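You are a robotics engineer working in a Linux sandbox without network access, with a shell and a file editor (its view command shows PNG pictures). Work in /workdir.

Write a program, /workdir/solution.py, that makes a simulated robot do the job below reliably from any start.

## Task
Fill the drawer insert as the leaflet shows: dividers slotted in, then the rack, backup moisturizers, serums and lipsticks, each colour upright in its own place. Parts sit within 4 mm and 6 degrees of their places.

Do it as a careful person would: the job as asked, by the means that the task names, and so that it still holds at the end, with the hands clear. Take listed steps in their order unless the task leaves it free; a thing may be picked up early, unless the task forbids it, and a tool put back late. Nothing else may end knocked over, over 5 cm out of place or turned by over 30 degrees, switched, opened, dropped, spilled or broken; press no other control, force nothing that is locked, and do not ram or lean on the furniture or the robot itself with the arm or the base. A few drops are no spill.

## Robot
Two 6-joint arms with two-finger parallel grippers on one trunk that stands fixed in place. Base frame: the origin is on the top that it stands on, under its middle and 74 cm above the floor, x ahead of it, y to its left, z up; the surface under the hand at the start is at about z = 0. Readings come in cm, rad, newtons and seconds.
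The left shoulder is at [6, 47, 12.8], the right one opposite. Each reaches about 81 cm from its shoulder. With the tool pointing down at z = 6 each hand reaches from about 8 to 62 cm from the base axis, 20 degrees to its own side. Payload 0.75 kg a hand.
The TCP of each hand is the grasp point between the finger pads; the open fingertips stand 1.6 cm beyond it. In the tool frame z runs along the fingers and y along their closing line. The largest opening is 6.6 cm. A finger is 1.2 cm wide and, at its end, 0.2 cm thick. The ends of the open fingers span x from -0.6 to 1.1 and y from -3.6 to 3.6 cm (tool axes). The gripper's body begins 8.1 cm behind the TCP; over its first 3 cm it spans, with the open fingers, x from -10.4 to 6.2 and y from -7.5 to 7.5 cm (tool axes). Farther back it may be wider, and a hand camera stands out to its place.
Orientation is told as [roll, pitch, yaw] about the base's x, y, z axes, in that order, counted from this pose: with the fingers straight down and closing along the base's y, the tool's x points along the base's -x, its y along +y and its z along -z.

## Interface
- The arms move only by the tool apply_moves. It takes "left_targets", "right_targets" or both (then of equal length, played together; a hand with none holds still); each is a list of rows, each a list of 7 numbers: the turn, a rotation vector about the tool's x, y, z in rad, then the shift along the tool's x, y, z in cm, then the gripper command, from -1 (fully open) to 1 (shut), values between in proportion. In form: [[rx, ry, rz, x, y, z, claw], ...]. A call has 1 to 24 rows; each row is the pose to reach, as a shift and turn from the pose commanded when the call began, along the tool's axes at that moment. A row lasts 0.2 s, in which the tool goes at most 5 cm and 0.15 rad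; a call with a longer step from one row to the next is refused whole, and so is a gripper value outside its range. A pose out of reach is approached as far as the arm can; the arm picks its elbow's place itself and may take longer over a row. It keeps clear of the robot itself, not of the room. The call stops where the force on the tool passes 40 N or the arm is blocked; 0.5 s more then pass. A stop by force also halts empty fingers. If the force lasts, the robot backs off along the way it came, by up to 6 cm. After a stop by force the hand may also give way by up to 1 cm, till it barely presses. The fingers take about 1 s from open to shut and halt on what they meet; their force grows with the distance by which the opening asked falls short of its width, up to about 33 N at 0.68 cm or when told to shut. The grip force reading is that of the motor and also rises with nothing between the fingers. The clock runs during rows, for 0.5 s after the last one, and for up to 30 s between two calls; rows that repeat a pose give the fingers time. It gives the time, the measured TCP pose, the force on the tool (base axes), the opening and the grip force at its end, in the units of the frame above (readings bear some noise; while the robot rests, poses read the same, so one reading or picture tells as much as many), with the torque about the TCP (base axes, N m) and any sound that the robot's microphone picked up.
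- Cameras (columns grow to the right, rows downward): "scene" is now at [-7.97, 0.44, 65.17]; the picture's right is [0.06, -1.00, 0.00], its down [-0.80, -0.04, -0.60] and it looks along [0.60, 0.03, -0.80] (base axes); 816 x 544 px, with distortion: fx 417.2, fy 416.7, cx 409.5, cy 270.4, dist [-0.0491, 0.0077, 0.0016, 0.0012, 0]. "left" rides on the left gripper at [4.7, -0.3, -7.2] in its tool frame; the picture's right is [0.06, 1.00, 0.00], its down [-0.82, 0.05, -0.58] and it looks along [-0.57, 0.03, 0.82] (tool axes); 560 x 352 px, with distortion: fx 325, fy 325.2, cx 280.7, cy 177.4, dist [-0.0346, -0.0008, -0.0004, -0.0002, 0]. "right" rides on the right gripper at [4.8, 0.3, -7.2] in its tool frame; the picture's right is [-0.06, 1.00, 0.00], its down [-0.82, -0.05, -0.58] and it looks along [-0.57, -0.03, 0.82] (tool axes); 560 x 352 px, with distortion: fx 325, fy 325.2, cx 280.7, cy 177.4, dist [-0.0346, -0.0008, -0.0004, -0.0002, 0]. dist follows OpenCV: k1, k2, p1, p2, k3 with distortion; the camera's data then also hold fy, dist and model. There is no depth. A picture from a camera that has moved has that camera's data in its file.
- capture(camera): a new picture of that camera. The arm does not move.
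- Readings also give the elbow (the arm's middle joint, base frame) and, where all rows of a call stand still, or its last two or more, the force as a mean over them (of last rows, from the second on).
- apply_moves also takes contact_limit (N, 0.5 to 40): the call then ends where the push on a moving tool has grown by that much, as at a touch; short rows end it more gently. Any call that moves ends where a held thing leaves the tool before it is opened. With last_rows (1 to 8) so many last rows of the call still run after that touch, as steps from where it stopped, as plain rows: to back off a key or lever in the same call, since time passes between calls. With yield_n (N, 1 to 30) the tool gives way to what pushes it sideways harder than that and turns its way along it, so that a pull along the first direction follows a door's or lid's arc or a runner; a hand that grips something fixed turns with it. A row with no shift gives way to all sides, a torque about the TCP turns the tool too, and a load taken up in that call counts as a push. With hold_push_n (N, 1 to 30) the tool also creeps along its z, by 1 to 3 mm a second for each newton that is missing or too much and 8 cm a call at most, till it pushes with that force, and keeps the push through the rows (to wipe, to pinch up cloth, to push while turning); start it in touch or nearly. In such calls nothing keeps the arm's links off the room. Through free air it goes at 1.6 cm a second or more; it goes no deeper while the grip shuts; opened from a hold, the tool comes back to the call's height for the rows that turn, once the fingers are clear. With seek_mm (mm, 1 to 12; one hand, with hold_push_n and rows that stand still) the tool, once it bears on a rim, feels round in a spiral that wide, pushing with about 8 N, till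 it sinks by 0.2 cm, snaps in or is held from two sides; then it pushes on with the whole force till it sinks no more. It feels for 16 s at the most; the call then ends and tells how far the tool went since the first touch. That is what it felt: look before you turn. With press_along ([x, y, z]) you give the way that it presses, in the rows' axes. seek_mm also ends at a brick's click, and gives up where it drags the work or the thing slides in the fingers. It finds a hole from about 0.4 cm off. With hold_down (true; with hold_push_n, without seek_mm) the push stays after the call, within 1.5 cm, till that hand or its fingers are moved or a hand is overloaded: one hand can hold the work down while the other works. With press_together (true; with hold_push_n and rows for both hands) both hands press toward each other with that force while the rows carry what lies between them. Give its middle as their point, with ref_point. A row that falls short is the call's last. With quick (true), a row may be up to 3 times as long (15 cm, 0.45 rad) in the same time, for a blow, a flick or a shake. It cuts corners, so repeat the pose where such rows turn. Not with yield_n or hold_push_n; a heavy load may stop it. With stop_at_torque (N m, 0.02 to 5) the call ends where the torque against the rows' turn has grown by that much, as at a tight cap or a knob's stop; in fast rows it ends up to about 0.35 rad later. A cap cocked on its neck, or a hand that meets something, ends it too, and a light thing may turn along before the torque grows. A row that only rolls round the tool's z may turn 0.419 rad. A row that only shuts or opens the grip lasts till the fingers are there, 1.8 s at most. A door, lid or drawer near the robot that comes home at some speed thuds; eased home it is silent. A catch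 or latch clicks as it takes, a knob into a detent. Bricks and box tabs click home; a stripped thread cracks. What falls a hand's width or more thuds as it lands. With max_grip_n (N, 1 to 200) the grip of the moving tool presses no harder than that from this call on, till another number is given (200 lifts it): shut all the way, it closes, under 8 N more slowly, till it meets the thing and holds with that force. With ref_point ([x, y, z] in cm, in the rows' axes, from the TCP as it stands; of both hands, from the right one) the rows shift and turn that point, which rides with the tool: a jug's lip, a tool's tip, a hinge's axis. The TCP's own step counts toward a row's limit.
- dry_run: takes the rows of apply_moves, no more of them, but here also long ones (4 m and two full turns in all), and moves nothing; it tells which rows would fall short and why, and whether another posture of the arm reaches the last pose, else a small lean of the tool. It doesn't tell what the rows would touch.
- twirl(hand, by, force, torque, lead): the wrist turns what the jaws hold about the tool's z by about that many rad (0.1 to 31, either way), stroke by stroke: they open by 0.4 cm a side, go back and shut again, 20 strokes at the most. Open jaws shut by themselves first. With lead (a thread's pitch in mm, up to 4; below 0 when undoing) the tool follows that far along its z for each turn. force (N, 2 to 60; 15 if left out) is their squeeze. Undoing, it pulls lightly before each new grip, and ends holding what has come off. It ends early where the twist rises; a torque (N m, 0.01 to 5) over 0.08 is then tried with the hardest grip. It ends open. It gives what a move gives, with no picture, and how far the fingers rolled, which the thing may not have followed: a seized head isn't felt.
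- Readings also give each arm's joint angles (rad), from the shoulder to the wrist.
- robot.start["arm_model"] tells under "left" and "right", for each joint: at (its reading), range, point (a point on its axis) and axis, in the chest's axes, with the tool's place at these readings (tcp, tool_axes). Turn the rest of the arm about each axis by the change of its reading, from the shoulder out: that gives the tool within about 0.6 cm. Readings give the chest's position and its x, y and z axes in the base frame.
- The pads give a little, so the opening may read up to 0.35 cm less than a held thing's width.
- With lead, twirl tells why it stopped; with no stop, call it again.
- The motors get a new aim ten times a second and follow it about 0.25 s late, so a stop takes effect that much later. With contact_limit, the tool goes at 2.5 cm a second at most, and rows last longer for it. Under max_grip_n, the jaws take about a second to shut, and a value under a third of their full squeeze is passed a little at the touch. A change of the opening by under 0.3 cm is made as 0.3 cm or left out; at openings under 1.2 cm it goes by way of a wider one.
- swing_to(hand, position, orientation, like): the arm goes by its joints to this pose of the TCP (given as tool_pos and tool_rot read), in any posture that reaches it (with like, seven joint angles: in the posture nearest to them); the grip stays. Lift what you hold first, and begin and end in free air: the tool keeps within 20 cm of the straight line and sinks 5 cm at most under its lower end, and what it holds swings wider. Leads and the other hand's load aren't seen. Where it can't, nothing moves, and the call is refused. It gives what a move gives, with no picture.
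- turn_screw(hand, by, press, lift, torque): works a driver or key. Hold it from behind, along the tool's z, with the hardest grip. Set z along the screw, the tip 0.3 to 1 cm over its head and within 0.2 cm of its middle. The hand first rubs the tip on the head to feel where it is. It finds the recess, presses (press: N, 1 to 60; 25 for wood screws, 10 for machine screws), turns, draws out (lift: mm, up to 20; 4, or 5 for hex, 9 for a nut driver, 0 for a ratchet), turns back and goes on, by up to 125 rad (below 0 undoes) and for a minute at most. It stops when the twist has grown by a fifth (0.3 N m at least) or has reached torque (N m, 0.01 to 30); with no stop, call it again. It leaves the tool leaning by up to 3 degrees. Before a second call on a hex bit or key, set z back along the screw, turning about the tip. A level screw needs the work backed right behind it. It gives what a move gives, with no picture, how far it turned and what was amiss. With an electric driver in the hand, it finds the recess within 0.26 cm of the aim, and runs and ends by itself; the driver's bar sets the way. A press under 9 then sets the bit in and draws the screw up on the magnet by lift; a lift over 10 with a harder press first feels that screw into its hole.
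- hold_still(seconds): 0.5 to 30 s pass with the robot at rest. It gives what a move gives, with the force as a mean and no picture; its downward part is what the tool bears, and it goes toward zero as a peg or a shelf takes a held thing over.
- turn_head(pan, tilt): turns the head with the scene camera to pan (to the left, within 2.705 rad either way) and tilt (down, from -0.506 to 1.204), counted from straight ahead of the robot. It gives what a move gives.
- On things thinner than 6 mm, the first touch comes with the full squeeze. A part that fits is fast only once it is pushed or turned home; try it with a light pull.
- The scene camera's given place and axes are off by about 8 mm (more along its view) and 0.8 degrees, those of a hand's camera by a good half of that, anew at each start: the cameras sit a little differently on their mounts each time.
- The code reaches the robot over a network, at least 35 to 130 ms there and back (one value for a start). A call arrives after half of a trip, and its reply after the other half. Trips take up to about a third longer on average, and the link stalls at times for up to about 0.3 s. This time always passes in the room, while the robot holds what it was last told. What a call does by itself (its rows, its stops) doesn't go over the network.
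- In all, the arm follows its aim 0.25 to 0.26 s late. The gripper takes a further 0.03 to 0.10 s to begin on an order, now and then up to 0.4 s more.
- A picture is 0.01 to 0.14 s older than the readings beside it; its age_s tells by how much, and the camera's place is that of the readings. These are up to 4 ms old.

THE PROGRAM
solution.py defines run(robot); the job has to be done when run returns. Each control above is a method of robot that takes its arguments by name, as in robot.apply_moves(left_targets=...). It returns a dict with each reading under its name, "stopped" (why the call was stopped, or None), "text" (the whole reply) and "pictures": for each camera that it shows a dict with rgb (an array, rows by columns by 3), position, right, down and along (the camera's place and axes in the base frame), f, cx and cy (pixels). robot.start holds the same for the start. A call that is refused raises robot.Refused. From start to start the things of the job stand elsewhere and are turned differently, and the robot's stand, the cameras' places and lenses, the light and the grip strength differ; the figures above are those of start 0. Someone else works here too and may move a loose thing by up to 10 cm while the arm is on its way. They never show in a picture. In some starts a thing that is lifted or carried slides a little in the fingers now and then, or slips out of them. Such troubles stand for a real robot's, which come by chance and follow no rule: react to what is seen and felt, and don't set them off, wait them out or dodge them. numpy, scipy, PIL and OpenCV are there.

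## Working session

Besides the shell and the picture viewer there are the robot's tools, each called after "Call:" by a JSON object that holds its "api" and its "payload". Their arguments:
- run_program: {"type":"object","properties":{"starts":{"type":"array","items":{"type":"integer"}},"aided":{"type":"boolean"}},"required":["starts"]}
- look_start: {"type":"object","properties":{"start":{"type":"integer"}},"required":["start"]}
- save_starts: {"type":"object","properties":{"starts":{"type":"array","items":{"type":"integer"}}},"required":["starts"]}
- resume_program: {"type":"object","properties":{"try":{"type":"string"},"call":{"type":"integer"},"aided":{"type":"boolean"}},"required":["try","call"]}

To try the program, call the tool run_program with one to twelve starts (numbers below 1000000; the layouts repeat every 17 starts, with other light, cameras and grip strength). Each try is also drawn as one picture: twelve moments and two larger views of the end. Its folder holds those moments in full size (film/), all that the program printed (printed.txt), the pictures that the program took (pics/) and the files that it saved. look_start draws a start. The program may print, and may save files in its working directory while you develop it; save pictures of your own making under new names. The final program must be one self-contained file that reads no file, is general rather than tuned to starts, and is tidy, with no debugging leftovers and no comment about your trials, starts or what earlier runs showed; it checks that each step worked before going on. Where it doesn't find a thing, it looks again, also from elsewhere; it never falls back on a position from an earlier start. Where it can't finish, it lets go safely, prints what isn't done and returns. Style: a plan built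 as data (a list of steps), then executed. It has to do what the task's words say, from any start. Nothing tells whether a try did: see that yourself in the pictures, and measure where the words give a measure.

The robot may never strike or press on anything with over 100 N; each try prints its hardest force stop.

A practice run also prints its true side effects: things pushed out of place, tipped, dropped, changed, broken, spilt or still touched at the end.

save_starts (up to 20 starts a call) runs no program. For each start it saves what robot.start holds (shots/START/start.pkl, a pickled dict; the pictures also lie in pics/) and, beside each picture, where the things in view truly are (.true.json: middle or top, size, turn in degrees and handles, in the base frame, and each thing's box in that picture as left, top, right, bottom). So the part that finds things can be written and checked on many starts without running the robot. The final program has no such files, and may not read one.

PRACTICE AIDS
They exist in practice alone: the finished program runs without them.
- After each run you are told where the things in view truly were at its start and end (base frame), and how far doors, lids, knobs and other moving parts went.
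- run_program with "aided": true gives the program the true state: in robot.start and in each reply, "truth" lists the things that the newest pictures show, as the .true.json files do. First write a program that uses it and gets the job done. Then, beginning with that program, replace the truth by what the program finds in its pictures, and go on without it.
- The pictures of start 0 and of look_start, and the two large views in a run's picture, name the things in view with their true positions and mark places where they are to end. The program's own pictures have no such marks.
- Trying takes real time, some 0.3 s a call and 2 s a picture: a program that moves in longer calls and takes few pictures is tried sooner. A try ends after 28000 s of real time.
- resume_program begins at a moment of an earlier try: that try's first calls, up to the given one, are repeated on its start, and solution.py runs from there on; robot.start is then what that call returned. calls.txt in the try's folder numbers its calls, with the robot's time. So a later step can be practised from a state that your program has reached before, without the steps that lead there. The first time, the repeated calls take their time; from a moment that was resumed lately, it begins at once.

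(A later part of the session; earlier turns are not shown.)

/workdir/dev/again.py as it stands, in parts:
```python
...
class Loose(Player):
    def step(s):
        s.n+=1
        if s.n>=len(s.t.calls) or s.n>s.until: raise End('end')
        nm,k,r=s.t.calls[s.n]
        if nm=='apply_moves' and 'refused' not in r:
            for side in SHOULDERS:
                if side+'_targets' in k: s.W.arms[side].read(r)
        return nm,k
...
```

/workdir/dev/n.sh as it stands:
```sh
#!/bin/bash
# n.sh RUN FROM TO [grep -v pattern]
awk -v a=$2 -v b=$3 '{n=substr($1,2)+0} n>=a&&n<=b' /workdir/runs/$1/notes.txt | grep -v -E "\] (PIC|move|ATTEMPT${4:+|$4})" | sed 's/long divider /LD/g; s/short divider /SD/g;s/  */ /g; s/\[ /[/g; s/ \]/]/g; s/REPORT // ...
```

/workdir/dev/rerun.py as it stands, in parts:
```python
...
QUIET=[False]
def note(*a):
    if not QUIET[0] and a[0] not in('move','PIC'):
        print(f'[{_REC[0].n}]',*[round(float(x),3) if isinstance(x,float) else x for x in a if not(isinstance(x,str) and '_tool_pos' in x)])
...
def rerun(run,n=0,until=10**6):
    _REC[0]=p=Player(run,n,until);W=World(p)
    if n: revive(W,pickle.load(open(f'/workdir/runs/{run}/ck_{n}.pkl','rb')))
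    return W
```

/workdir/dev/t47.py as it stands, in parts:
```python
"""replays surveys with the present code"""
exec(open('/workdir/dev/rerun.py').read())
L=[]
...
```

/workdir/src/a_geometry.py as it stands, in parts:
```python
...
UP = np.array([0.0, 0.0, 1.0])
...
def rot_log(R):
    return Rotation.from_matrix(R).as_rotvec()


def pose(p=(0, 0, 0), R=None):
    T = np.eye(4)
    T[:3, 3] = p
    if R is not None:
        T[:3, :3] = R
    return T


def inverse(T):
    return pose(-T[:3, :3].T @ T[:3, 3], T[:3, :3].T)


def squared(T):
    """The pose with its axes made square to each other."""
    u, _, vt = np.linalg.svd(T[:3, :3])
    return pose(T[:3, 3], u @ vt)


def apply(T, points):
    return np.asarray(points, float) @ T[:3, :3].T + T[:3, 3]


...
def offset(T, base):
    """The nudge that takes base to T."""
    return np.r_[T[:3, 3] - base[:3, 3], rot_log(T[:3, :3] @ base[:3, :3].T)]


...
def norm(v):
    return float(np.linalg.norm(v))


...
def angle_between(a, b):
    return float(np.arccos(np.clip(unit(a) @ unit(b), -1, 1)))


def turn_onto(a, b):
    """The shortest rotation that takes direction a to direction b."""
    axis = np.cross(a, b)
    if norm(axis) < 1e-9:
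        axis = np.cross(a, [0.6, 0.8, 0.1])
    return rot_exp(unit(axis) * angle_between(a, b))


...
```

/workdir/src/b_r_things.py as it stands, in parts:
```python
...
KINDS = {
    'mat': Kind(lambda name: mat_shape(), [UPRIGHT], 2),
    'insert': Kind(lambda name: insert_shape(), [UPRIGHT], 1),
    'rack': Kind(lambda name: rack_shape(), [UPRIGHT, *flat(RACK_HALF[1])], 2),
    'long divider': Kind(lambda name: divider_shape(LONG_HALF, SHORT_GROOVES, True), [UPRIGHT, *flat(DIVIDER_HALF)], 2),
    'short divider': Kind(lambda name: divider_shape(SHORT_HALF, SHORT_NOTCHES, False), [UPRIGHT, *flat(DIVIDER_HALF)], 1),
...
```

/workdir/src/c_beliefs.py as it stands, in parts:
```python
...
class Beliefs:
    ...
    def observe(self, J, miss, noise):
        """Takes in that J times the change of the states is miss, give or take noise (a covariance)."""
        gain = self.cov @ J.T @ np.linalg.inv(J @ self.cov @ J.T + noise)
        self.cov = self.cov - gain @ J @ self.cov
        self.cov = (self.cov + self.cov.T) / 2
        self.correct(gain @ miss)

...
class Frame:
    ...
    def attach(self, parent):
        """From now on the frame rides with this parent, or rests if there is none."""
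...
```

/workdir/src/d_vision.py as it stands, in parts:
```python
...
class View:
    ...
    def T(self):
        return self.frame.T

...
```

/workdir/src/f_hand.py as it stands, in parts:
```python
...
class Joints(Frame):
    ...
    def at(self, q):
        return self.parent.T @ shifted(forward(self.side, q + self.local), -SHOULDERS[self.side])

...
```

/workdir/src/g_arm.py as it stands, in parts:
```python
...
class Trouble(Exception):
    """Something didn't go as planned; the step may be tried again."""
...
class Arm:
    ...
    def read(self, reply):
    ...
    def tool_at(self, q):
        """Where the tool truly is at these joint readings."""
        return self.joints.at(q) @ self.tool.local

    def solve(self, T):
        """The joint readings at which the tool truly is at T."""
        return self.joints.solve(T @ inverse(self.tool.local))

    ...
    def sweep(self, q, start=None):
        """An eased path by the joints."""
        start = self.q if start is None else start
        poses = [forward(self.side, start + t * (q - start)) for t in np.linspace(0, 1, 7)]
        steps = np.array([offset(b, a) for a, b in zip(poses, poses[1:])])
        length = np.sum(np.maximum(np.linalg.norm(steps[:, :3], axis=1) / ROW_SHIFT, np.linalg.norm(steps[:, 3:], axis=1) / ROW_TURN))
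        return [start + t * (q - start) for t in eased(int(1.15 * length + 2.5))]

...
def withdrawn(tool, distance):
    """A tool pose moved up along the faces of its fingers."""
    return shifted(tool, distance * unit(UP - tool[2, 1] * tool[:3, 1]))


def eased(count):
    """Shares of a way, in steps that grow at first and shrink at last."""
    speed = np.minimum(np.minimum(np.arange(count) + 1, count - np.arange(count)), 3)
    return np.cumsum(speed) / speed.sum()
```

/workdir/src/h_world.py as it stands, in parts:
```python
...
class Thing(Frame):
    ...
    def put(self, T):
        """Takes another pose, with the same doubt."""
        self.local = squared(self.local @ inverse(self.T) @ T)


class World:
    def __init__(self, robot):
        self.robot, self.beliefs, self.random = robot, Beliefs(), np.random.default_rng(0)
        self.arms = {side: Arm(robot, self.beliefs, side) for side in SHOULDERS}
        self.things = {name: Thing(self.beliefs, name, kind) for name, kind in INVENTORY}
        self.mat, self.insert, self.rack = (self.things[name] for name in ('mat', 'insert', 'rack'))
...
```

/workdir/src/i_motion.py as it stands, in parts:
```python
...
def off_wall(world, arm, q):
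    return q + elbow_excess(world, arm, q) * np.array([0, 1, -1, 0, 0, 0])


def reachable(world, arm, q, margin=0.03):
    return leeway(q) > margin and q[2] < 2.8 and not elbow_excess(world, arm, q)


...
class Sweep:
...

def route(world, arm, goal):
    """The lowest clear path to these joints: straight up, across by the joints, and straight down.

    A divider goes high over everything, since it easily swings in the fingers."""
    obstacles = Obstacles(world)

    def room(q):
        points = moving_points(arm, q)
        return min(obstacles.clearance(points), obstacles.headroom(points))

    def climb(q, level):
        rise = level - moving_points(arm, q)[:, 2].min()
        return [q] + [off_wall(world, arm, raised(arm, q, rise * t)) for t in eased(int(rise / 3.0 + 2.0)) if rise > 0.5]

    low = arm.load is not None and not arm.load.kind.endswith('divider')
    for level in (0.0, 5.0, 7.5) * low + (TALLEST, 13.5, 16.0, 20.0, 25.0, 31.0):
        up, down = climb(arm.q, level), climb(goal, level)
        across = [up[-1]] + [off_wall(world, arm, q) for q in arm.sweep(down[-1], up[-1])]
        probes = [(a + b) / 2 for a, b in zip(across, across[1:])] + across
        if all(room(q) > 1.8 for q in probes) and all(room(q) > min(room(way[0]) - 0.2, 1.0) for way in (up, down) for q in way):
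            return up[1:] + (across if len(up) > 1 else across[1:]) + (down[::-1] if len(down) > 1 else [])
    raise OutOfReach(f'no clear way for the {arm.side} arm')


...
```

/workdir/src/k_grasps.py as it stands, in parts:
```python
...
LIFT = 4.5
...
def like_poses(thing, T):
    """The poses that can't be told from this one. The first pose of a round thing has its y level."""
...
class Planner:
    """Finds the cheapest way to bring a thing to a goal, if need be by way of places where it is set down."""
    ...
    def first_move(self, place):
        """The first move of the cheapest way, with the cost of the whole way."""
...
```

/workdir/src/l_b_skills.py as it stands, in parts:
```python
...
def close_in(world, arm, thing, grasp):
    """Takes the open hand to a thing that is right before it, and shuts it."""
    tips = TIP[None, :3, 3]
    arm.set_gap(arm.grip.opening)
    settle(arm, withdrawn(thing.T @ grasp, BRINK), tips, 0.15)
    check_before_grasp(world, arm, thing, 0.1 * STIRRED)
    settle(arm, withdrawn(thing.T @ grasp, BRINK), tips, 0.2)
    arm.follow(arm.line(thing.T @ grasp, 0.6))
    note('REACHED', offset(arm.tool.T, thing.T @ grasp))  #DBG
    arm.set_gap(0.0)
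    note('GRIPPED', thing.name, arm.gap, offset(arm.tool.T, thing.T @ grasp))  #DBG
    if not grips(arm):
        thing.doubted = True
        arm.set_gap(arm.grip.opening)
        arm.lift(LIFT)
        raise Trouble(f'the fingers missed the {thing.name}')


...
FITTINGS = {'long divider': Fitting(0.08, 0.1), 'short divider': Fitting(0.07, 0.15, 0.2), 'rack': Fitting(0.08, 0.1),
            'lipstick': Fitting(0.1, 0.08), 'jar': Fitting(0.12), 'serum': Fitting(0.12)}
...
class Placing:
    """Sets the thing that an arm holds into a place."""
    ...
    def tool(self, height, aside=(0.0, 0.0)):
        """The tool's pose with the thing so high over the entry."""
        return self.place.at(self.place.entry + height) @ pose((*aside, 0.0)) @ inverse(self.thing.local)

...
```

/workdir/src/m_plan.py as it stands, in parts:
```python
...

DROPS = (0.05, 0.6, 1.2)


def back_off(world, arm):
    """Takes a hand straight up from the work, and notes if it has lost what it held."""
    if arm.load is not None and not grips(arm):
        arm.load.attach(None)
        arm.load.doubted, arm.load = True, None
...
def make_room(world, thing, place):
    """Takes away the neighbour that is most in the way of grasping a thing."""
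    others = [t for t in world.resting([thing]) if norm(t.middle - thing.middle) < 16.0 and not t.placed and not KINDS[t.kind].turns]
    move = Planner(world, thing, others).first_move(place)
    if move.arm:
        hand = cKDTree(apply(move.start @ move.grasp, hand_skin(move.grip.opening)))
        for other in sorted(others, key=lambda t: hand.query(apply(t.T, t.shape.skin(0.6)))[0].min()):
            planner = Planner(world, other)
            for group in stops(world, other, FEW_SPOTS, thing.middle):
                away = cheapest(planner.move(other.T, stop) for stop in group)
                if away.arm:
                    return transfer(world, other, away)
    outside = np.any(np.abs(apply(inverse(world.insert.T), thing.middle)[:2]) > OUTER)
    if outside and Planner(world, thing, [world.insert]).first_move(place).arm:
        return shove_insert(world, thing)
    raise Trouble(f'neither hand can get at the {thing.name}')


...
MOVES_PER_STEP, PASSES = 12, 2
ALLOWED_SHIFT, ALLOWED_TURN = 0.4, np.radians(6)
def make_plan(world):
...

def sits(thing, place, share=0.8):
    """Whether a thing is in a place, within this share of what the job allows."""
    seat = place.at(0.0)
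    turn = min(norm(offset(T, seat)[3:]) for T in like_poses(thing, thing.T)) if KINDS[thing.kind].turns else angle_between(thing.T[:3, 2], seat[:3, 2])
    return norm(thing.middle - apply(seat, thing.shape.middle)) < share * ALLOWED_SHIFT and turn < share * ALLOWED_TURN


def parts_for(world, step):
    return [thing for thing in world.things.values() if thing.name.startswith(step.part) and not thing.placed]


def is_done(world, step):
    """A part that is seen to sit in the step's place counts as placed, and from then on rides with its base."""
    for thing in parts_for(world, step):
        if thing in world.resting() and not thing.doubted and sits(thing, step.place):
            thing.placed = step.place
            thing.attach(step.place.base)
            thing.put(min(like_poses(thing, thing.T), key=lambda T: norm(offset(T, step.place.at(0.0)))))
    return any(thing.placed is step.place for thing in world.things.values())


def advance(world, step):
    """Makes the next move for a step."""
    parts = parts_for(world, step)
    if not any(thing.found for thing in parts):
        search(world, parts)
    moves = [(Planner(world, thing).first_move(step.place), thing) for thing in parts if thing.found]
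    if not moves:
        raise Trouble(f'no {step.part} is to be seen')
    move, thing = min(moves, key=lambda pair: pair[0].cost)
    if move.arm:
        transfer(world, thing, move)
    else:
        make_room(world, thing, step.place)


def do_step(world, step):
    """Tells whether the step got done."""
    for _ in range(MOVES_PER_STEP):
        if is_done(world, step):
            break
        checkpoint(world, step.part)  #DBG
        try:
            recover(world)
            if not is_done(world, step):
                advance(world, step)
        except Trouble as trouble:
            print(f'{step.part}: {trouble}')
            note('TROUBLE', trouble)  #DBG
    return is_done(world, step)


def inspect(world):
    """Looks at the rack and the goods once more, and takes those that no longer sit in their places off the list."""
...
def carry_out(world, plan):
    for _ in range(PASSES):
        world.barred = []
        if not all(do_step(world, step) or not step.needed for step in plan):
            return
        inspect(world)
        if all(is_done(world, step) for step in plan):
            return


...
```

```bash
cd /workdir; cat runs/025_start72/printed.txt; dev/n.sh 025_start72 190 1400 "WATCH|SETTLE|DRY|POST|SEARCH|MOVE|DOWN|REACHED|CHECKPOINT" | grep -E "rack|lipstick" | head -70
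```

```text
missing []
pink jar: the pink jar is no longer in the fingers
pink jar: the pink jar is no longer in the fingers
brown serum: the brown serum is no longer in the fingers
orange lipstick: the orange lipstick is no longer in the fingers
Not done: black lipstick
[349] hover rack b-t [.63 -.11 .14] true [36.9, -39.4, 3.0] .0 0 insert [39.9, .3, 2.8] -90.0
[354] hover rack b-t [.61 -.1 .15] true [36.9, -39.4, 3.0] .0 0 insert [39.9, .3, 2.8] -90.0
[356] GRIPPED rack 4.64 [-.089 .134 .054 -.002 -.001 .002]
[359] lifted rack b-t [.61 -.13 .12] true [36.8, -39.3, 7.6] .0 0 insert [39.9, .3, 2.8] -90.0
[367] above rack off [-.08 -.06 4.1] [-.7 -.3 .1] b-t [.18 -.05 .07] true [32.8, .2, 7.9] 90.0 1 insert [39.9, .3, 2.8] -90.0
[372] above rack off [.05 .04 3.64] [.3 . -.3] b-t [.12 -.09 .11] true [33.0, .3, 7.4] 90.0 1 insert [39.9, .3, 2.8] -90.0
[378] down rack off [-.05 -.01 1.97] [.2 -.2 -.1] b-t [.01 -.04 .05] true [33.0, .2, 5.8] 90.0 1 insert [39.9, .3, 2.8] -90.0
[382] down rack off [.06 .02 .61] [-.2 -.5 .] b-t [.11 -.07 .11] true [33.0, .3, 4.4] 90.0 1 insert [39.9, .3, 2.8] -90.0
[388] left rack off [.02 -.06 .08] [-. -1.2 .3] b-t [.04 -.06 .07] true [33.0, .2, 3.9] 90.0 0 insert [39.9, .3, 2.8] -90.0
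[1135] hover red lipstick b-t [.33 -.16 .01] true [16.8, -14.5, 3.7] -81.0 0 insert [39.9, .3, 2.8] -90.0
[1140] hover red lipstick b-t [.32 -.15 .01] true [16.8, -14.5, 3.7] -81.0 0 insert [39.9, .3, 2.8] -90.0
[1142] GRIPPED red lipstick 1.75 [.135 .024 -.127 .001 -. -.004]
[1145] lifted red lipstick b-t [.33 .01 .02] true [16.8, -14.5, 7.6] -81.0 1 insert [39.9, .3, 2.8] -90.0
[1151] above red lipstick off [-.02 .11 4.4] [-.2 .2 .1] b-t [-.08 -.07 -.01] true [32.7, 10.6, 11.3] -49.0 0 insert [39.9, .3, 2.8] -90.0
[1155] above red lipstick off [-.12 .1 3.58] [.2 .1 -.] b-t [-.04 -.08 -.03] true [32.7, 10.5, 10.5] -49.0 0 insert [39.9, .3, 2.8] -90.0
[1160] down red lipstick off [-.05 .23 1.98] [-.4 .5 .4] b-t [-.17 -.09 -.02] true [32.9, 10.6, 8.9] -50.0 0 insert [39.9, .3, 2.8] -90.0
[1164] down red lipstick off [-.02 .18 .15] [-.3 -. -.2] b-t [-.15 -.02 .05] true [33.1, 10.6, 6.9] -50.0 1 insert [39.9, .3, 2.8] -90.0
[1170] left red lipstick off [-.02 .06 .12] [-.1 -.1 -.] b-t [-.04 -.05 -.01] true [33.1, 10.6, 6.9] -50.0 0 insert [39.9, .3, 2.8] -90.0
[1174] hover pink lipstick
[1179] hover pink lipstick
[1181] GRIPPED pink lipstick 1.75 [.014 .108 -.05 .001 .003 .004]
[1184] lifted pink lipstick
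[1192] above pink lipstick off [-.09 .12 4.39] [-.6 1.4 .1]
[1197] above pink lipstick off [.07 -.09 3.33] [-.2 -.3 -.1]
[1202] down pink lipstick off [-.04 .12 1.93] [-.5 .4 .2]
[1206] down pink lipstick off [-.12 .09 .14] [-.5 .5 -.1]
[1212] left pink lipstick off [-.08 .11 .09] [-.4 .3 .]
[1216] hover orange lipstick
[1220] hover orange lipstick
[1222] GRIPPED orange lipstick 1.75 [-.04 .021 .079 .004 .002 .002]
[1225] lifted orange lipstick
[1227] HARNESS DROP orange lipstick [32.637 .806 14.657]
[1233] TROUBLE the orange lipstick is no longer in the fingers
[1256] hover purple lipstick
[1260] hover purple lipstick
[1262] GRIPPED purple lipstick 1.75 [.01 .14 -.136 -.001 .004 -.002]
[1265] lifted purple lipstick
[1272] above purple lipstick off [.24 .14 4.62] [-.5 .2 -.4]
[1279] above purple lipstick off [-.01 -.09 3.28] [-.1 -.1 -.1]
[1283] down purple lipstick off [. .22 2.02] [.4 .2 -.1]
[1287] down purple lipstick off [.01 .08 .25] [-.2 -.2 .1]
[1293] left purple lipstick off [.02 .14 .08] [-.6 -.2 -.1]
[1297] hover black lipstick
[1302] hover black lipstick
[1304] GRIPPED black lipstick 1.75 [.022 .112 -.075 .003 .001 .006]
[1307] lifted black lipstick
[1312] above black lipstick off [.13 .16 4.52] [-.9 .3 -.2]
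[1316] above black lipstick off [-.01 -.05 3.47] [-.5 .1 -.3]
[1320] down black lipstick off [.02 .11 1.96] [.3 -.1 .3]
[1324] down black lipstick off [.04 .16 .06] [.3 .6 -.]
[1330] left black lipstick off [.16 .34 .05] [-.2 -.5 .]
[1334] hover black lipstick
[1338] hover black lipstick
[1340] GRIPPED black lipstick 1.75 [-.026 .049 -.045 .001 -. .006]
[1343] lifted black lipstick
[1348] above black lipstick off [-.04 -.02 4.35] [-.2 -. -.3]
[1352] above black lipstick off [.07 .04 3.32] [.2 -. -.2]
[1356] down black lipstick off [.06 .14 2.05] [-.6 . .4]
[1360] down black lipstick off [.01 .1 .08] [-.1 .1 .5]
[1366] left black lipstick off [.11 .36 .08] [-.3 -.2 .]
[1370] hover black lipstick
[1374] hover black lipstick
[1376] GRIPPED black lipstick 1.75 [-.087 .051 -.089 -.005 .001 .004]
[1379] lifted black lipstick
[1384] above black lipstick off [.09 -.1 4.25] [-.1 -.2 .1]
[1388] above black lipstick off [.08 -.04 3.25] [.3 .1 -.]
[1393] down black lipstick off [.03 .2 1.95] [.6 .5 .2]
[1397] down black lipstick off [.01 .09 .07] [.2 .5 .1]
```

```bash
cd /workdir; cat src/a_geometry.py | sed -n 1,118p; cat src/f_hand.py; cat dev/left.py
```

```text
from collections import namedtuple
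from functools import cache
from itertools import chain, islice, product

import cv2
import numpy as np
from scipy.linalg import block_diag
from scipy.spatial import cKDTree
from scipy.spatial.transform import Rotation

# ----------------------------------------------------------------------------
# Poses (4 x 4 matrices, cm and rad)
# ----------------------------------------------------------------------------

UP = np.array([0.0, 0.0, 1.0])
TOOL_DOWN = np.diag([-1.0, 1.0, -1.0])


def rot_x(a):
    c, s = np.cos(a), np.sin(a)
    return np.array([[1.0, 0, 0], [0, c, -s], [0, s, c]])


def rot_y(a):
    c, s = np.cos(a), np.sin(a)
    return np.array([[c, 0, s], [0, 1.0, 0], [-s, 0, c]])


def rot_z(a):
    c, s = np.cos(a), np.sin(a)
    return np.array([[c, -s, 0], [s, c, 0], [0, 0, 1.0]])


def rot_exp(w):
    return cv2.Rodrigues(np.array(w, float))[0]


def rot_log(R):
    return Rotation.from_matrix(R).as_rotvec()


def pose(p=(0, 0, 0), R=None):
    T = np.eye(4)
    T[:3, 3] = p
    if R is not None:
        T[:3, :3] = R
    return T


def inverse(T):
    return pose(-T[:3, :3].T @ T[:3, 3], T[:3, :3].T)


def squared(T):
    """The pose with its axes made square to each other."""
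    u, _, vt = np.linalg.svd(T[:3, :3])
    return pose(T[:3, 3], u @ vt)


def apply(T, points):
    return np.asarray(points, float) @ T[:3, :3].T + T[:3, 3]


def shifted(T, d):
    return pose(T[:3, 3] + d, T[:3, :3])


def nudged(T, d):
    """T shifted by d[:3] and turned about its origin by d[3:], both in the outer axes."""
    return pose(T[:3, 3] + d[:3], rot_exp(d[3:]) @ T[:3, :3])


def offset(T, base):
    """The nudge that takes base to T."""
    return np.r_[T[:3, 3] - base[:3, 3], rot_log(T[:3, :3] @ base[:3, :3].T)]


def lever(r):
    """Carries a nudge over to a point that lies r from the first one."""
    M = np.eye(6)
    M[:3, 3:] = [[0, r[2], -r[1]], [-r[2], 0, r[0]], [r[1], -r[0], 0]]
    return M


def unit(v):
    v = np.asarray(v, float)
    return v / np.maximum(np.linalg.norm(v, axis=-1, keepdims=True), 1e-12)


def norm(v):
    return float(np.linalg.norm(v))


def wrap(a):
    return (a + np.pi) % (2 * np.pi) - np.pi


def heading(v):
    return float(np.arctan2(v[1], v[0]))


def angle_between(a, b):
    return float(np.arccos(np.clip(unit(a) @ unit(b), -1, 1)))


def turn_onto(a, b):
    """The shortest rotation that takes direction a to direction b."""
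    axis = np.cross(a, b)
    if norm(axis) < 1e-9:
        axis = np.cross(a, [0.6, 0.8, 0.1])
    return rot_exp(unit(axis) * angle_between(a, b))


def spread(shift, turn):
    """A covariance of a nudge from its standard deviations."""
    return np.diag(np.r_[np.ones(3) * shift, np.ones(3) * turn] ** 2)


# ----------------------------------------------------------------------------
# The robot's build
# ----------------------------------------------------------------------------

SHOULDERS = {'left': np.array([6.0, 47.0, 12.8]), 'right': np.array([6.0, -47.0, 12.8])}
UPPER_ARM, FOREARM, WRIST = np.array([5.955, 0.0, 30.0]), 30.0, 19.975
JOINT_LOW = np.array([-3.0, -1.7, 0.45, -2.95, 0.25, -3.0])
JOINT_HIGH = np.array([3.0, 1.17, 3.0, 2.95, 2.12, 3.0])
FULL_GAP = 6.6


def links(side, q):
    """The frames of the upper arm, the forearm and the tool."""
    upper = pose(SHOULDERS[side], rot_z(q[0]) @ rot_y(q[1]))
    fore = upper @ pose(UPPER_ARM, rot_y(q[2]) @ rot_z(q[3]))
    R = rot_y(q[4]) @ rot_z(q[5])
    return upper, fore, fore @ pose(FOREARM * UP + WRIST * R[:, 2], R)


def forward(side, q):
    return links(side, q)[2]


def joint_nudges(side, q):
    """How each joint nudges the tool."""
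    upper, fore, tool = links(side, q)
    wrist = apply(fore, FOREARM * UP)
    axes = np.array([UP, upper[:3, 1], upper[:3, 1], fore[:3, 2], fore[:3, 1], tool[:3, 2]])
    pivots = np.array([upper[:3, 3], upper[:3, 3], fore[:3, 3], wrist, wrist, wrist])
    return np.r_[np.cross(axes, tool[:3, 3] - pivots).T, axes.T]


def backward(side, T):
    """The joint angles for a tool pose; the arm is stretched out where it is too far."""
    w = T[:3, 3] - WRIST * T[:3, 2] - SHOULDERS[side]
    upper, crook = norm(UPPER_ARM), np.arctan2(UPPER_ARM[0], UPPER_ARM[2])
    bend = np.arccos(np.clip((w @ w - upper ** 2 - FOREARM ** 2) / (2 * upper * FOREARM), -1, 1))
    lean = np.arctan2(np.hypot(w[0], w[1]), w[2]) - np.arctan2(FOREARM * np.sin(bend), upper + FOREARM * np.cos(bend))
    M = (rot_z(heading(w)) @ rot_y(lean + bend)).T @ T[:3, :3]
    return np.array([heading(w), lean - crook, bend + crook, heading(M[:, 2]),
                     np.arccos(np.clip(M[2, 2], -1, 1)), np.arctan2(M[2, 1], -M[2, 0])])


def leeway(q):
    """The least distance of a joint from its limit."""
    return float(np.min(np.minimum(q - JOINT_LOW, JOINT_HIGH - q)))


def read_pose(reply, side):
    roll, pitch, yaw = reply[side + '_tool_rot']
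    return pose(reply[side + '_tool_pos'], rot_z(yaw) @ rot_y(pitch) @ rot_x(roll) @ TOOL_DOWN)


class Joints(Frame):
    """The end of an arm. Its state is what the joints' readings are off by; its parent is the arm's foot."""

    def __init__(self, foot, side, doubt):
        super().__init__(foot.beliefs, foot, np.zeros(6), doubt)
        self.side, self.q, self._cached = side, np.zeros(6), ((None,) * 3, None)

    def at(self, q):
        return self.parent.T @ shifted(forward(self.side, q + self.local), -SHOULDERS[self.side])

    def solve(self, T):
        return backward(self.side, shifted(inverse(self.parent.T) @ T, SHOULDERS[self.side])) - self.local

    @property
    def T(self):
        state = self.q, self.local, self.parent.local
        if any(now is not then for now, then in zip(state, self._cached[0])):
            self._cached = state, self.at(self.q)
        return self._cached[1]

    def correct(self, change):
        self.local = self.local + change

    def jacobian(self):
        J = self._inherited(self.parent)[0]
        J[:, self.slot] = joint_nudges(self.side, self.q + self.local)
        return J


# A finger in its own frame, whose origin is the inner middle of its tip; and the rest of the hand.
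TIP = pose((0.54, 0.0, 1.55), rot_y(0.037))
FINGERS = {s: Shape(block('robot', (-0.51, 0.51), (0.0, s * 0.06), (0.0, -6.4), (-2.6, 1.965), (s * 0.652, s * 3.19)))
           for s in (1, -1)}
KNUCKLES = {s: Shape(block('robot', (-2.7, 2.2), (s * 0.6, s * 3.0), (-6.0, -7.0), (-3.2, 2.7), (s * 0.7, s * 3.0)),
                     block('robot', (-3.2, 2.7), (s * 0.7, s * 3.0), (-7.0, -8.4)),
                     block('robot', (-2.5, 2.0), (s * 0.7, s * 3.0), (-8.4, -10.0))) for s in (1, -1)}
PALM = Shape(block('robot', (-3.0, 3.0), (-7.5, 7.5), (-8.1, -11.2)),
             block('robot', (-3.2, 3.2), (-3.2, 3.2), (-11.2, -23.0)),
             block('robot', (4.0, 6.2), (-1.0, 1.0), (-7.4, -9.4)),
             block('robot', (-11.8, -6.2), (-2.6, 2.6), (-9.0, -14.5)))
LIMBS = (Shape(cone('robot', (-3.0, 32.0), 3.6)), Shape(cone('robot', (-3.0, 33.0), 3.4)))
ELBOW = Shape(cone('robot', (-4.0, 12.0), 6.0))


def finger_pose(sign, gap):
    return shifted(TIP, (0, sign * gap / 2, 0))


def arm_parts(side, q, tool, gap):
    """The placed shapes of an arm."""
    upper, fore, _ = links(side, q)
    parts = [Placed(PALM, tool), Placed(LIMBS[0], upper), Placed(LIMBS[1], fore), Placed(ELBOW, fore)]
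    return parts + [Placed(shapes[s], tool @ finger_pose(s, gap)) for shapes in (FINGERS, KNUCKLES) for s in (1, -1)]


def hand_skin(gap):
    """Points all over the hand, in the tool's frame."""
    parts = [apply(finger_pose(s, gap), shapes[s].skin(spacing))
             for shapes, spacing in ((FINGERS, 0.45), (KNUCKLES, 1.0)) for s in (1, -1)]
    return np.concatenate(parts + [PALM.skin(1.2)])
"""left.py RUNS..: where the parts were left, by belief and corrected by the truth"""
import sys,re,glob,numpy as np,collections
np.set_printoptions(precision=2,suppress=True,linewidth=170)
num=lambda s:np.array([float(x) for x in re.findall(r'-?\d+\.\d*',s)])
S=collections.defaultdict(list)
for d in sorted(x for a in sys.argv[1:] for x in glob.glob(f'/workdir/runs/{a}')):
    last={};prev=None
    for l in open(d+'/notes.txt'):
        m=re.search(r'REPORT (left|down|above) (.*?) off seat \[(.*?)\] \[(.*?)\]',l)
        if m:
            bt=re.search(r'belief-truth \[(.*?)\]',l)
            if m[1]=='left': last[m[2]]=(num(m[3]),num(bt[1]) if bt else np.full(3,np.nan),prev['down'],prev['above'])
            else: prev={**(prev or {}),m[1]:num(m[3])}
    for n,v in last.items(): S[re.sub(r' \d|^\w+ (?=jar|serum|lipstick)','',n)].append(np.r_[v])
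for k,v in S.items():
    v=np.array(v);print(k,len(v),'left',v[:,:3].mean(0),'sd',v[:,:3].std(0),'max xy %.2f'%np.hypot(*v[:,:2].T).max(),'| b-t',np.nanmean(v[:,3:6],0),np.nanstd(v[:,3:6],0),'| down',v[:,6:9].mean(0),v[:,6:9].std(0),'| above sd',v[:,9:11].std(0))
```

```bash
cd /workdir; python3 - <<'E'
import re
p='src/m_plan.py';s=open(p).read()
s=s.replace('''def sits(thing, place, share=0.8):
    """Whether a thing is in a place, within this share of what the job allows."""
    seat = place.at(0.0)
    turn = min(norm(offset(T, seat)[3:]) for T in like_poses(thing, thing.T)) if KINDS[thing.kind].turns else angle_between(thing.T[:3, 2], seat[:3, 2])
    return norm(thing.middle - apply(seat, thing.shape.middle)) < share * ALLOWED_SHIFT and turn < share * ALLOWED_TURN
''','''def sits(thing, place, share=0.8):
    """Whether a thing is in a place, within this share of what the job allows.

    A close fit holds a part better sideways than the cameras can tell, once it is all the way down."""
    seat, sideways = place.at(0.0), 0.5 if FITTINGS[thing.kind].wriggle else 1.0
    shift = norm((thing.middle - apply(seat, thing.shape.middle)) * [sideways, sideways, 1.0])
    if KINDS[thing.kind].turns:
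        turn = min(norm(offset(T, seat)[3:]) for T in like_poses(thing, thing.T))
    else:
        turn = angle_between(thing.T[:3, 2], seat[:3, 2])
    return shift < share * ALLOWED_SHIFT and turn < share * ALLOWED_TURN
''')
s=s.replace('''            thing.put(min(like_poses(thing, thing.T), key=lambda T: norm(offset(T, step.place.at(0.0)))))
''','''            thing.put(min(like_poses(thing, thing.T), key=lambda T: norm(offset(T, step.place.at(0.0)))))
            if thing is world.rack:
                thing.level()
''')
s=s.replace('''    raise Trouble(f'neither hand can get at the {thing.name}')''','''    thing.doubted = True
    raise Stuck(f'neither hand can get at the {thing.name}')''')
s=s.replace('''        raise Trouble(f'no {step.part} is to be seen')''','''        raise Stuck(f'no {step.part} is to be seen')''')
s=s.replace('''DROPS = (0.05, 0.6, 1.2)

''','''DROPS = (0.05, 0.6, 1.2)


class Stuck(Trouble):
    """No move can be found for a step."""

''')
s=s.replace('''    for _ in range(MOVES_PER_STEP):
        if is_done(world, step):
            break
''','''    stuck = 0
    for _ in range(MOVES_PER_STEP):
        if stuck > 1 or is_done(world, step):
            break
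''')
s=s.replace('''            print(f'{step.part}: {trouble}')
''','''            print(f'{step.part}: {trouble}')
            stuck += isinstance(trouble, Stuck)
''')
s=s.replace('''        if not all(do_step(world, step) or not step.needed for step in plan):
            return
        inspect(world)
        if all(is_done(world, step) for step in plan):
            return
''','''        if all(do_step(world, step) or not step.needed for step in plan):
            inspect(world)
            if all(is_done(world, step) for step in plan):
                return
''')
open(p,'w').write(s)

p='src/h_world.py';s=open(p).read()
s=s.replace('''        self.local = squared(self.local @ inverse(self.T) @ T)

''','''        self.local = squared(self.local @ inverse(self.T) @ T)

    def level(self):
        """Takes in that it stands flat on its parent."""
        tilts = np.eye(len(self.beliefs.cov))[self.slot][3:5]
        self.beliefs.observe(tilts, rot_log(turn_onto(self.local[:3, 2], UP))[:2], np.eye(2) * 0.002 ** 2)

''',1)
open(p,'w').write(s)

p='src/i_motion.py';s=open(p).read()
s=s.replace('''def route(world, arm, goal):
    """The lowest clear path to these joints: straight up, across by the joints, and straight down.
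''','''def crossings(world, arm, start, end):
    """Paths between two sets of joints. A load goes in a straight line if it can, so that it stays over the mat."""
    swept = [off_wall(world, arm, q) for q in arm.sweep(end, start)]
    if arm.load is not None:
        first, last = (arm.tool_at(q)[:3, 3] for q in (start, end))
        straight = np.array([start] + [arm.solve(pose(first + share * (last - first), arm.tool_at(q)[:3, :3]))
                                       for share, q in zip(eased(len(swept)), swept)])
        smooth = np.abs(np.diff(straight, axis=0)).max() < 0.25 and straight[1:-1, 2].max() < max(start[2], end[2], 2.2)
        if smooth and all(reachable(world, arm, q) for q in straight[1:-1]):
            yield list(straight)
    yield [start] + swept


def route(world, arm, goal):
    """The lowest clear path to these joints: straight up, across, and straight down.
''')
s=s.replace('''        across = [up[-1]] + [off_wall(world, arm, q) for q in arm.sweep(down[-1], up[-1])]
        probes = [(a + b) / 2 for a, b in zip(across, across[1:])] + across
        if all(room(q) > 1.8 for q in probes) and all(room(q) > min(room(way[0]) - 0.2, 1.0) for way in (up, down) for q in way):
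            return up[1:] + (across if len(up) > 1 else across[1:]) + (down[::-1] if len(down) > 1 else [])
''','''        for across in crossings(world, arm, up[-1], down[-1]):
            probes = [(a + b) / 2 for a, b in zip(across, across[1:])] + across
            if all(room(q) > 1.8 for q in probes) and all(room(q) > min(room(way[0]) - 0.2, 1.0) for way in (up, down) for q in way):
                note('ROUTE', arm.side, level, arm.load is not None and np.ptp([norm(arm.tool_at(q)[:2, 3] - arm.tool_at(across[0])[:2, 3]) + norm(arm.tool_at(q)[:2, 3] - arm.tool_at(across[-1])[:2, 3]) for q in across]))  #DBG
                return up[1:] + (across if len(up) > 1 else across[1:]) + (down[::-1] if len(down) > 1 else [])
''')
open(p,'w').write(s)
E
cat dev/rerun.py; cat dev/x_all.py; cat dev/build.py; cat dev/t30.py
```

```text
"""rerun(run, n) -> world as at checkpoint n, with a robot that replays the try from there"""
exec(open('/workdir/dev/lib.py').read())
run=None;exec(open('/workdir/dev/debug.py').read())
QUIET=[False]
def note(*a):
    if not QUIET[0] and a[0] not in('move','PIC'):
        print(f'[{_REC[0].n}]',*[round(float(x),3) if isinstance(x,float) else x for x in a if not(isinstance(x,str) and '_tool_pos' in x)])
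class End(BaseException): pass
class Player:
    class Refused(Exception): pass
    def __init__(s,run,n,until=10**6): s.t=Try(run);s.n=n;s.start=s.t.reply(0);s.f=None;s.truth=[];s.until=until
    def __getattr__(s,name):
        def call(**kw):
            s.n+=1
            if s.n>=len(s.t.calls) or s.n>s.until: raise End('end')
            nm,k,_=s.t.calls[s.n]
            if nm!=name or k.get('camera')!=kw.get('camera') or set(k)!=set(kw): raise End(f'call {s.n} was {nm} {list(k)}, now {name} {list(kw)}')
            r=s.t.reply(s.n)
            if r.get('truth') and 'scene' in r['pictures']: s.truth=r['truth']['things'] if isinstance(r['truth'],dict) else r['truth']
            return r
        return call
def rerun(run,n=0,until=10**6):
    _REC[0]=p=Player(run,n,until);W=World(p)
    if n: revive(W,pickle.load(open(f'/workdir/runs/{run}/ck_{n}.pkl','rb')))
    return W
_survey=survey
def survey(world):
    if _RESUME: revive(world,_RESUME[0])
    else: _survey(world);print('missing',[t.name for t in world.things.values() if not t.found])
_carry_out=carry_out
def carry_out(world,plan):
    for step in plan: is_done(world,step)
    _carry_out(world,plan)
"""build.py [final | experiment.py]"""
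import glob,sys,ast
s=''.join(open(f).read().rstrip('\n')+'\n\n\n' for f in sorted(glob.glob('/workdir/src/*.py'))).rstrip('\n')+'\n'
if sys.argv[1:]==['final']: s=''.join(l for l in s.splitlines(True) if not l.rstrip().endswith('#DBG'))
else: s+=''.join('\n'+open(f).read() for f in sys.argv[1:])+'\n'+open('/workdir/dev/debug.py').read()
ast.parse(s);open('/workdir/solution.py','w').write(s);print(len(s.splitlines()),'lines')
"""t30.py RUN..: offline plan check on recorded surveys (cached in /workdir/dev/cache)"""
exec(open('/workdir/dev/replay.py').read())
_n=note;run=None;exec(open('/workdir/dev/debug.py').read());note=_n
def checkpoint(*a): pass
def search(*a): pass
Arm.can_follow=lambda *a:True
def surveyed(run):
    W=offline(run);f=f'/workdir/dev/cache/{run}.pkl';os.makedirs('/workdir/dev/cache',exist_ok=True)
    if os.path.exists(f): revive(W,pickle.load(open(f,'rb')))
    else: survey(W);pickle.dump(snapshot(W),open(f,'wb'))
    return W
OUT=[]
def transfer(W,thing,m):
    step,out=OUT;lean=lambda T:round(np.degrees(np.arccos(-(T@m.grasp)[2,2])))
    out.append(('' if thing.name.startswith(step.part) else '<'+thing.name+'> ')+f'{m.arm.side[0]}{m.cost:.0f}:{lean(m.start)}/{lean(m.place.at(0))}');thing.put(m.place.at(0))
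_shove=shove_insert
def shove_insert(W,t): _shove(W,t);OUT[1].append('SHOVE');W.insert.doubted=False
def check(run):
  W=surveyed(run);print(run,'missing',[t.name for t in W.things.values() if not t.found],'doubted',[t.name for t in W.things.values() if t.doubted])
  for t in W.things.values(): t.doubted=False
  for step in make_plan(W):
    out=[];t=time.time()
    for k in range(6):
        try: OUT[:]=[step,out];advance(W,step)
        except Trouble:
            out.append('IMPOSSIBLE')
            for thing in parts_for(W,step)[:1]: thing.found=True;thing.put(step.place.at(0))
            is_done(W,step);break
        if is_done(W,step): break
    print(''.join(w[:2] for w in step.part.split()),*out,*(['(%.0fs)'%(time.time()-t)] if time.time()-t>8 else []),end=' | ')
  print()
if sys.argv[0].endswith('t30.py'):
  for run in sys.argv[1:]: check(run)
```

```bash
cd /workdir; cat > dev/t48.py <<'E'
exec(open('/workdir/dev/rerun.py').read())
import glob,re
Arm.can_follow=lambda *a:True
_cr=crossings
for run in sys.argv[1:]:
    cks=sorted(int(re.findall(r'ck_(\d+)',f)[0]) for f in glob.glob(f'/workdir/runs/{run}/ck_*.pkl'))
    print(run)
    for n in cks[1:]:
        QUIET[0]=True
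        W=rerun(run,n);plan=make_plan(W)
        step=next((s for s in plan if not is_done(W,s)),None)
        if step is None or any(a.load for a in W.arms.values()): continue
        ms=[(Planner(W,t).first_move(step.place),t) for t in parts_for(W,step) if t.found]
        m,t=min(ms,key=lambda p:p[0].cost)
        if not m.arm or not m.place: continue
        a=m.arm;t.put(m.start);a.joints.q=a.solve(m.start@m.grasp);t.attach(a.tool);a.load=t;a.gap=m.grip.width;a.grip=m.grip
        a.joints.q=a.solve(withdrawn(a.tool.T,LIFT))
        goal=a.solve(Placing(W,a,m.place).tool(1.6));out=[]
        for crossings in (_cr,lambda *x:list(_cr(*x))[-1:]):
            try: path=route(W,a,goal)
            except OutOfReach: out.append('none');continue
            P=np.array([(a.tool_at(q)@t.local)[:3,3] for q in path])
            out.append('n %d maxx %.0f minx %.0f top %.1f step %.2f'%(len(path),P[:,0].max(),P[:,0].min(),P[:,2].max(),np.abs(np.diff(path,axis=0)).max()))
        print(' ',t.name,a.side[0],' | '.join(out))
E
export OMP_NUM_THREADS=1; timeout 550 python3 dev/t48.py 023_start70 023_start75 2>&1 | tail -70
```

```text
023_start70
  long divider 2 l n 14 maxx 36 minx 21 top 11.0 step 0.12 | n 14 maxx 36 minx 21 top 11.2 step 0.11
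  short divider 3 r n 26 maxx 43 minx 21 top 11.2 step 0.14 | n 26 maxx 43 minx 21 top 11.0 step 0.14
  short divider 3 l n 25 maxx 42 minx 21 top 11.0 step 0.08 | n 25 maxx 42 minx 21 top 11.1 step 0.08
  short divider 2 r n 26 maxx 43 minx 21 top 11.2 step 0.14 | n 26 maxx 43 minx 21 top 11.0 step 0.14
  short divider 2 l n 25 maxx 42 minx 21 top 11.0 step 0.08 | n 25 maxx 42 minx 21 top 11.0 step 0.08
  short divider 1 r n 16 maxx 43 minx 41 top 11.0 step 0.18 | n 19 maxx 43 minx 40 top 16.7 step 0.15
  rack r n 29 maxx 37 minx 30 top 16.0 step 0.16 | n 29 maxx 39 minx 30 top 18.5 step 0.12
  green jar l n 18 maxx 46 minx 45 top 7.4 step 0.17 | n 18 maxx 50 minx 45 top 8.5 step 0.11
  pink jar l n 19 maxx 45 minx 40 top 7.4 step 0.16 | n 19 maxx 48 minx 40 top 9.4 step 0.11
  blue jar l n 28 maxx 45 minx 44 top 7.5 step 0.09 | n 30 maxx 50 minx 44 top 11.6 step 0.09
  white jar l n 23 maxx 45 minx 22 top 15.8 step 0.11 | n 23 maxx 45 minx 22 top 15.8 step 0.11
  teal serum l n 45 maxx 39 minx 19 top 11.1 step 0.11 | n 45 maxx 40 minx 19 top 14.2 step 0.11
  yellow serum l n 25 maxx 46 minx 35 top 14.3 step 0.10 | n 25 maxx 46 minx 35 top 14.3 step 0.10
  black serum l n 14 maxx 39 minx 36 top 7.4 step 0.15 | n 14 maxx 39 minx 36 top 8.1 step 0.14
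  brown serum l n 10 maxx 39 minx 30 top 7.2 step 0.10 | n 10 maxx 39 minx 30 top 7.2 step 0.10
  red lipstick r n 24 maxx 32 minx 24 top 11.0 step 0.19 | n 24 maxx 35 minx 24 top 16.9 step 0.12
  pink lipstick r n 18 maxx 32 minx 28 top 11.0 step 0.20 | n 18 maxx 32 minx 28 top 13.4 step 0.16
  orange lipstick r n 17 maxx 32 minx 32 top 11.0 step 0.18 | n 17 maxx 34 minx 32 top 12.6 step 0.14
  purple lipstick r n 24 maxx 44 minx 32 top 11.0 step 0.14 | n 25 maxx 46 minx 32 top 14.7 step 0.11
  black lipstick r n 16 maxx 34 minx 32 top 11.0 step 0.15 | n 16 maxx 35 minx 32 top 11.9 step 0.12
023_start75
  long divider 2 l n 13 maxx 37 minx 26 top 11.0 step 0.14 | n 13 maxx 37 minx 26 top 11.2 step 0.14
  short divider 1 r n 26 maxx 44 minx 22 top 11.2 step 0.14 | n 26 maxx 44 minx 22 top 11.0 step 0.13
  short divider 1 l n 25 maxx 43 minx 22 top 11.0 step 0.08 | n 25 maxx 43 minx 22 top 11.1 step 0.08
  short divider 3 r n 26 maxx 44 minx 22 top 11.0 step 0.14 | n 26 maxx 44 minx 22 top 11.0 step 0.14
  short divider 3 l n 25 maxx 43 minx 22 top 11.0 step 0.08 | n 25 maxx 43 minx 22 top 11.0 step 0.08
  short divider 2 r n 15 maxx 44 minx 42 top 11.0 step 0.20 | n 19 maxx 44 minx 41 top 16.6 step 0.15
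  rack r n 26 maxx 35 minx 33 top 11.1 step 0.16 | n 28 maxx 41 minx 33 top 17.2 step 0.10
  green jar l n 26 maxx 47 minx 45 top 10.9 step 0.19 | n 28 maxx 54 minx 45 top 16.1 step 0.09
  pink jar l n 24 maxx 48 minx 27 top 14.5 step 0.11 | n 24 maxx 48 minx 27 top 14.5 step 0.11
  blue jar l n 16 maxx 48 minx 47 top 7.4 step 0.11 | n 16 maxx 50 minx 47 top 7.9 step 0.08
  white jar l n 12 maxx 47 minx 39 top 7.4 step 0.19 | n 12 maxx 47 minx 39 top 8.0 step 0.18
  teal serum l n 41 maxx 40 minx 18 top 13.0 step 0.10 | n 41 maxx 40 minx 18 top 15.2 step 0.08
  yellow serum l n 22 maxx 40 minx 37 top 7.4 step 0.17 | n 24 maxx 46 minx 37 top 13.9 step 0.10
  black serum l n 16 maxx 40 minx 30 top 8.7 step 0.12 | n 16 maxx 40 minx 30 top 8.7 step 0.12
  brown serum l n 18 maxx 19 minx 14 top 6.8 step 0.14 | n 18 maxx 19 minx 14 top 6.8 step 0.14
  brown serum l n 18 maxx 19 minx 14 top 6.8 step 0.14 | n 18 maxx 19 minx 14 top 6.8 step 0.14
  brown serum l n 51 maxx 40 minx 14 top 13.0 step 0.11 | n 51 maxx 40 minx 14 top 13.0 step 0.11
  brown serum l n 51 maxx 40 minx 14 top 13.0 step 0.11 | n 51 maxx 40 minx 14 top 13.0 step 0.11
  red lipstick l n 18 maxx 33 minx 17 top 11.0 step 0.11 | n 18 maxx 33 minx 17 top 11.3 step 0.07
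  pink lipstick r n 21 maxx 37 minx 33 top 11.0 step 0.19 | n 21 maxx 41 minx 33 top 13.8 step 0.12
  orange lipstick r n 16 maxx 33 minx 27 top 11.0 step 0.20 | n 16 maxx 33 minx 27 top 12.5 step 0.17
  purple lipstick r n 19 maxx 33 minx 30 top 11.0 step 0.18 | n 19 maxx 35 minx 30 top 13.6 step 0.13
  black lipstick r n 31 maxx 33 minx 20 top 12.1 step 0.12 | n 31 maxx 33 minx 15 top 12.1 step 0.09
```

```bash
cd /workdir; python3 dev/build.py final; python3 -m pyflakes solution.py 2>&1 | head; cat > dev/unused.py <<'E'
import ast,collections,re
src=open('/workdir/solution.py').read();t=ast.parse(src)
loads=collections.Counter()
for n in ast.walk(t):
    if isinstance(n,ast.Name) and isinstance(n.ctx,ast.Load): loads[n.id]+=1
    if isinstance(n,ast.Attribute) and isinstance(n.ctx,ast.Load): loads[n.attr]+=1
for n in ast.walk(t):
    if isinstance(n,(ast.FunctionDef,ast.ClassDef)) and not loads[n.name] and not n.name.startswith('__'): print('def',n.name,n.lineno)
    if isinstance(n,ast.Attribute) and isinstance(n.ctx,ast.Store) and not loads[n.attr]: print('attr',n.attr,n.lineno)
    if isinstance(n,ast.alias) and not loads[n.asname or n.name]: print('import',n.name)
for n in t.body:
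    if isinstance(n,ast.Assign):
        for x in ast.walk(n):
            if isinstance(x,ast.Name) and isinstance(x.ctx,ast.Store) and not loads[x.id]: print('const',x.id,x.lineno)
for f in ast.walk(t):
    if isinstance(f,ast.FunctionDef):
        l={x.id for x in ast.walk(f) if isinstance(x,ast.Name) and isinstance(x.ctx,ast.Load)}
        for x in ast.walk(f):
            if isinstance(x,ast.Name) and isinstance(x.ctx,ast.Store) and x.id not in l and x.id!='_': print('local',f.name,x.id,x.lineno)
        for a in f.args.args:
            if a.arg not in l and a.arg!='self': print('arg',f.name,a.arg,f.lineno)
print('long lines',[(i+1,len(l)) for i,l in enumerate(src.splitlines()) if len(l)>140])
E
python3 dev/unused.py
```

```text
2783 lines
python3.13: No module named pyflakes
attr force 1242
const _ 164
const _ 165
local calibrate fit 1909
local calibrate fit 1907
arg back_off world 2593
long lines [(1998, 144)]
```

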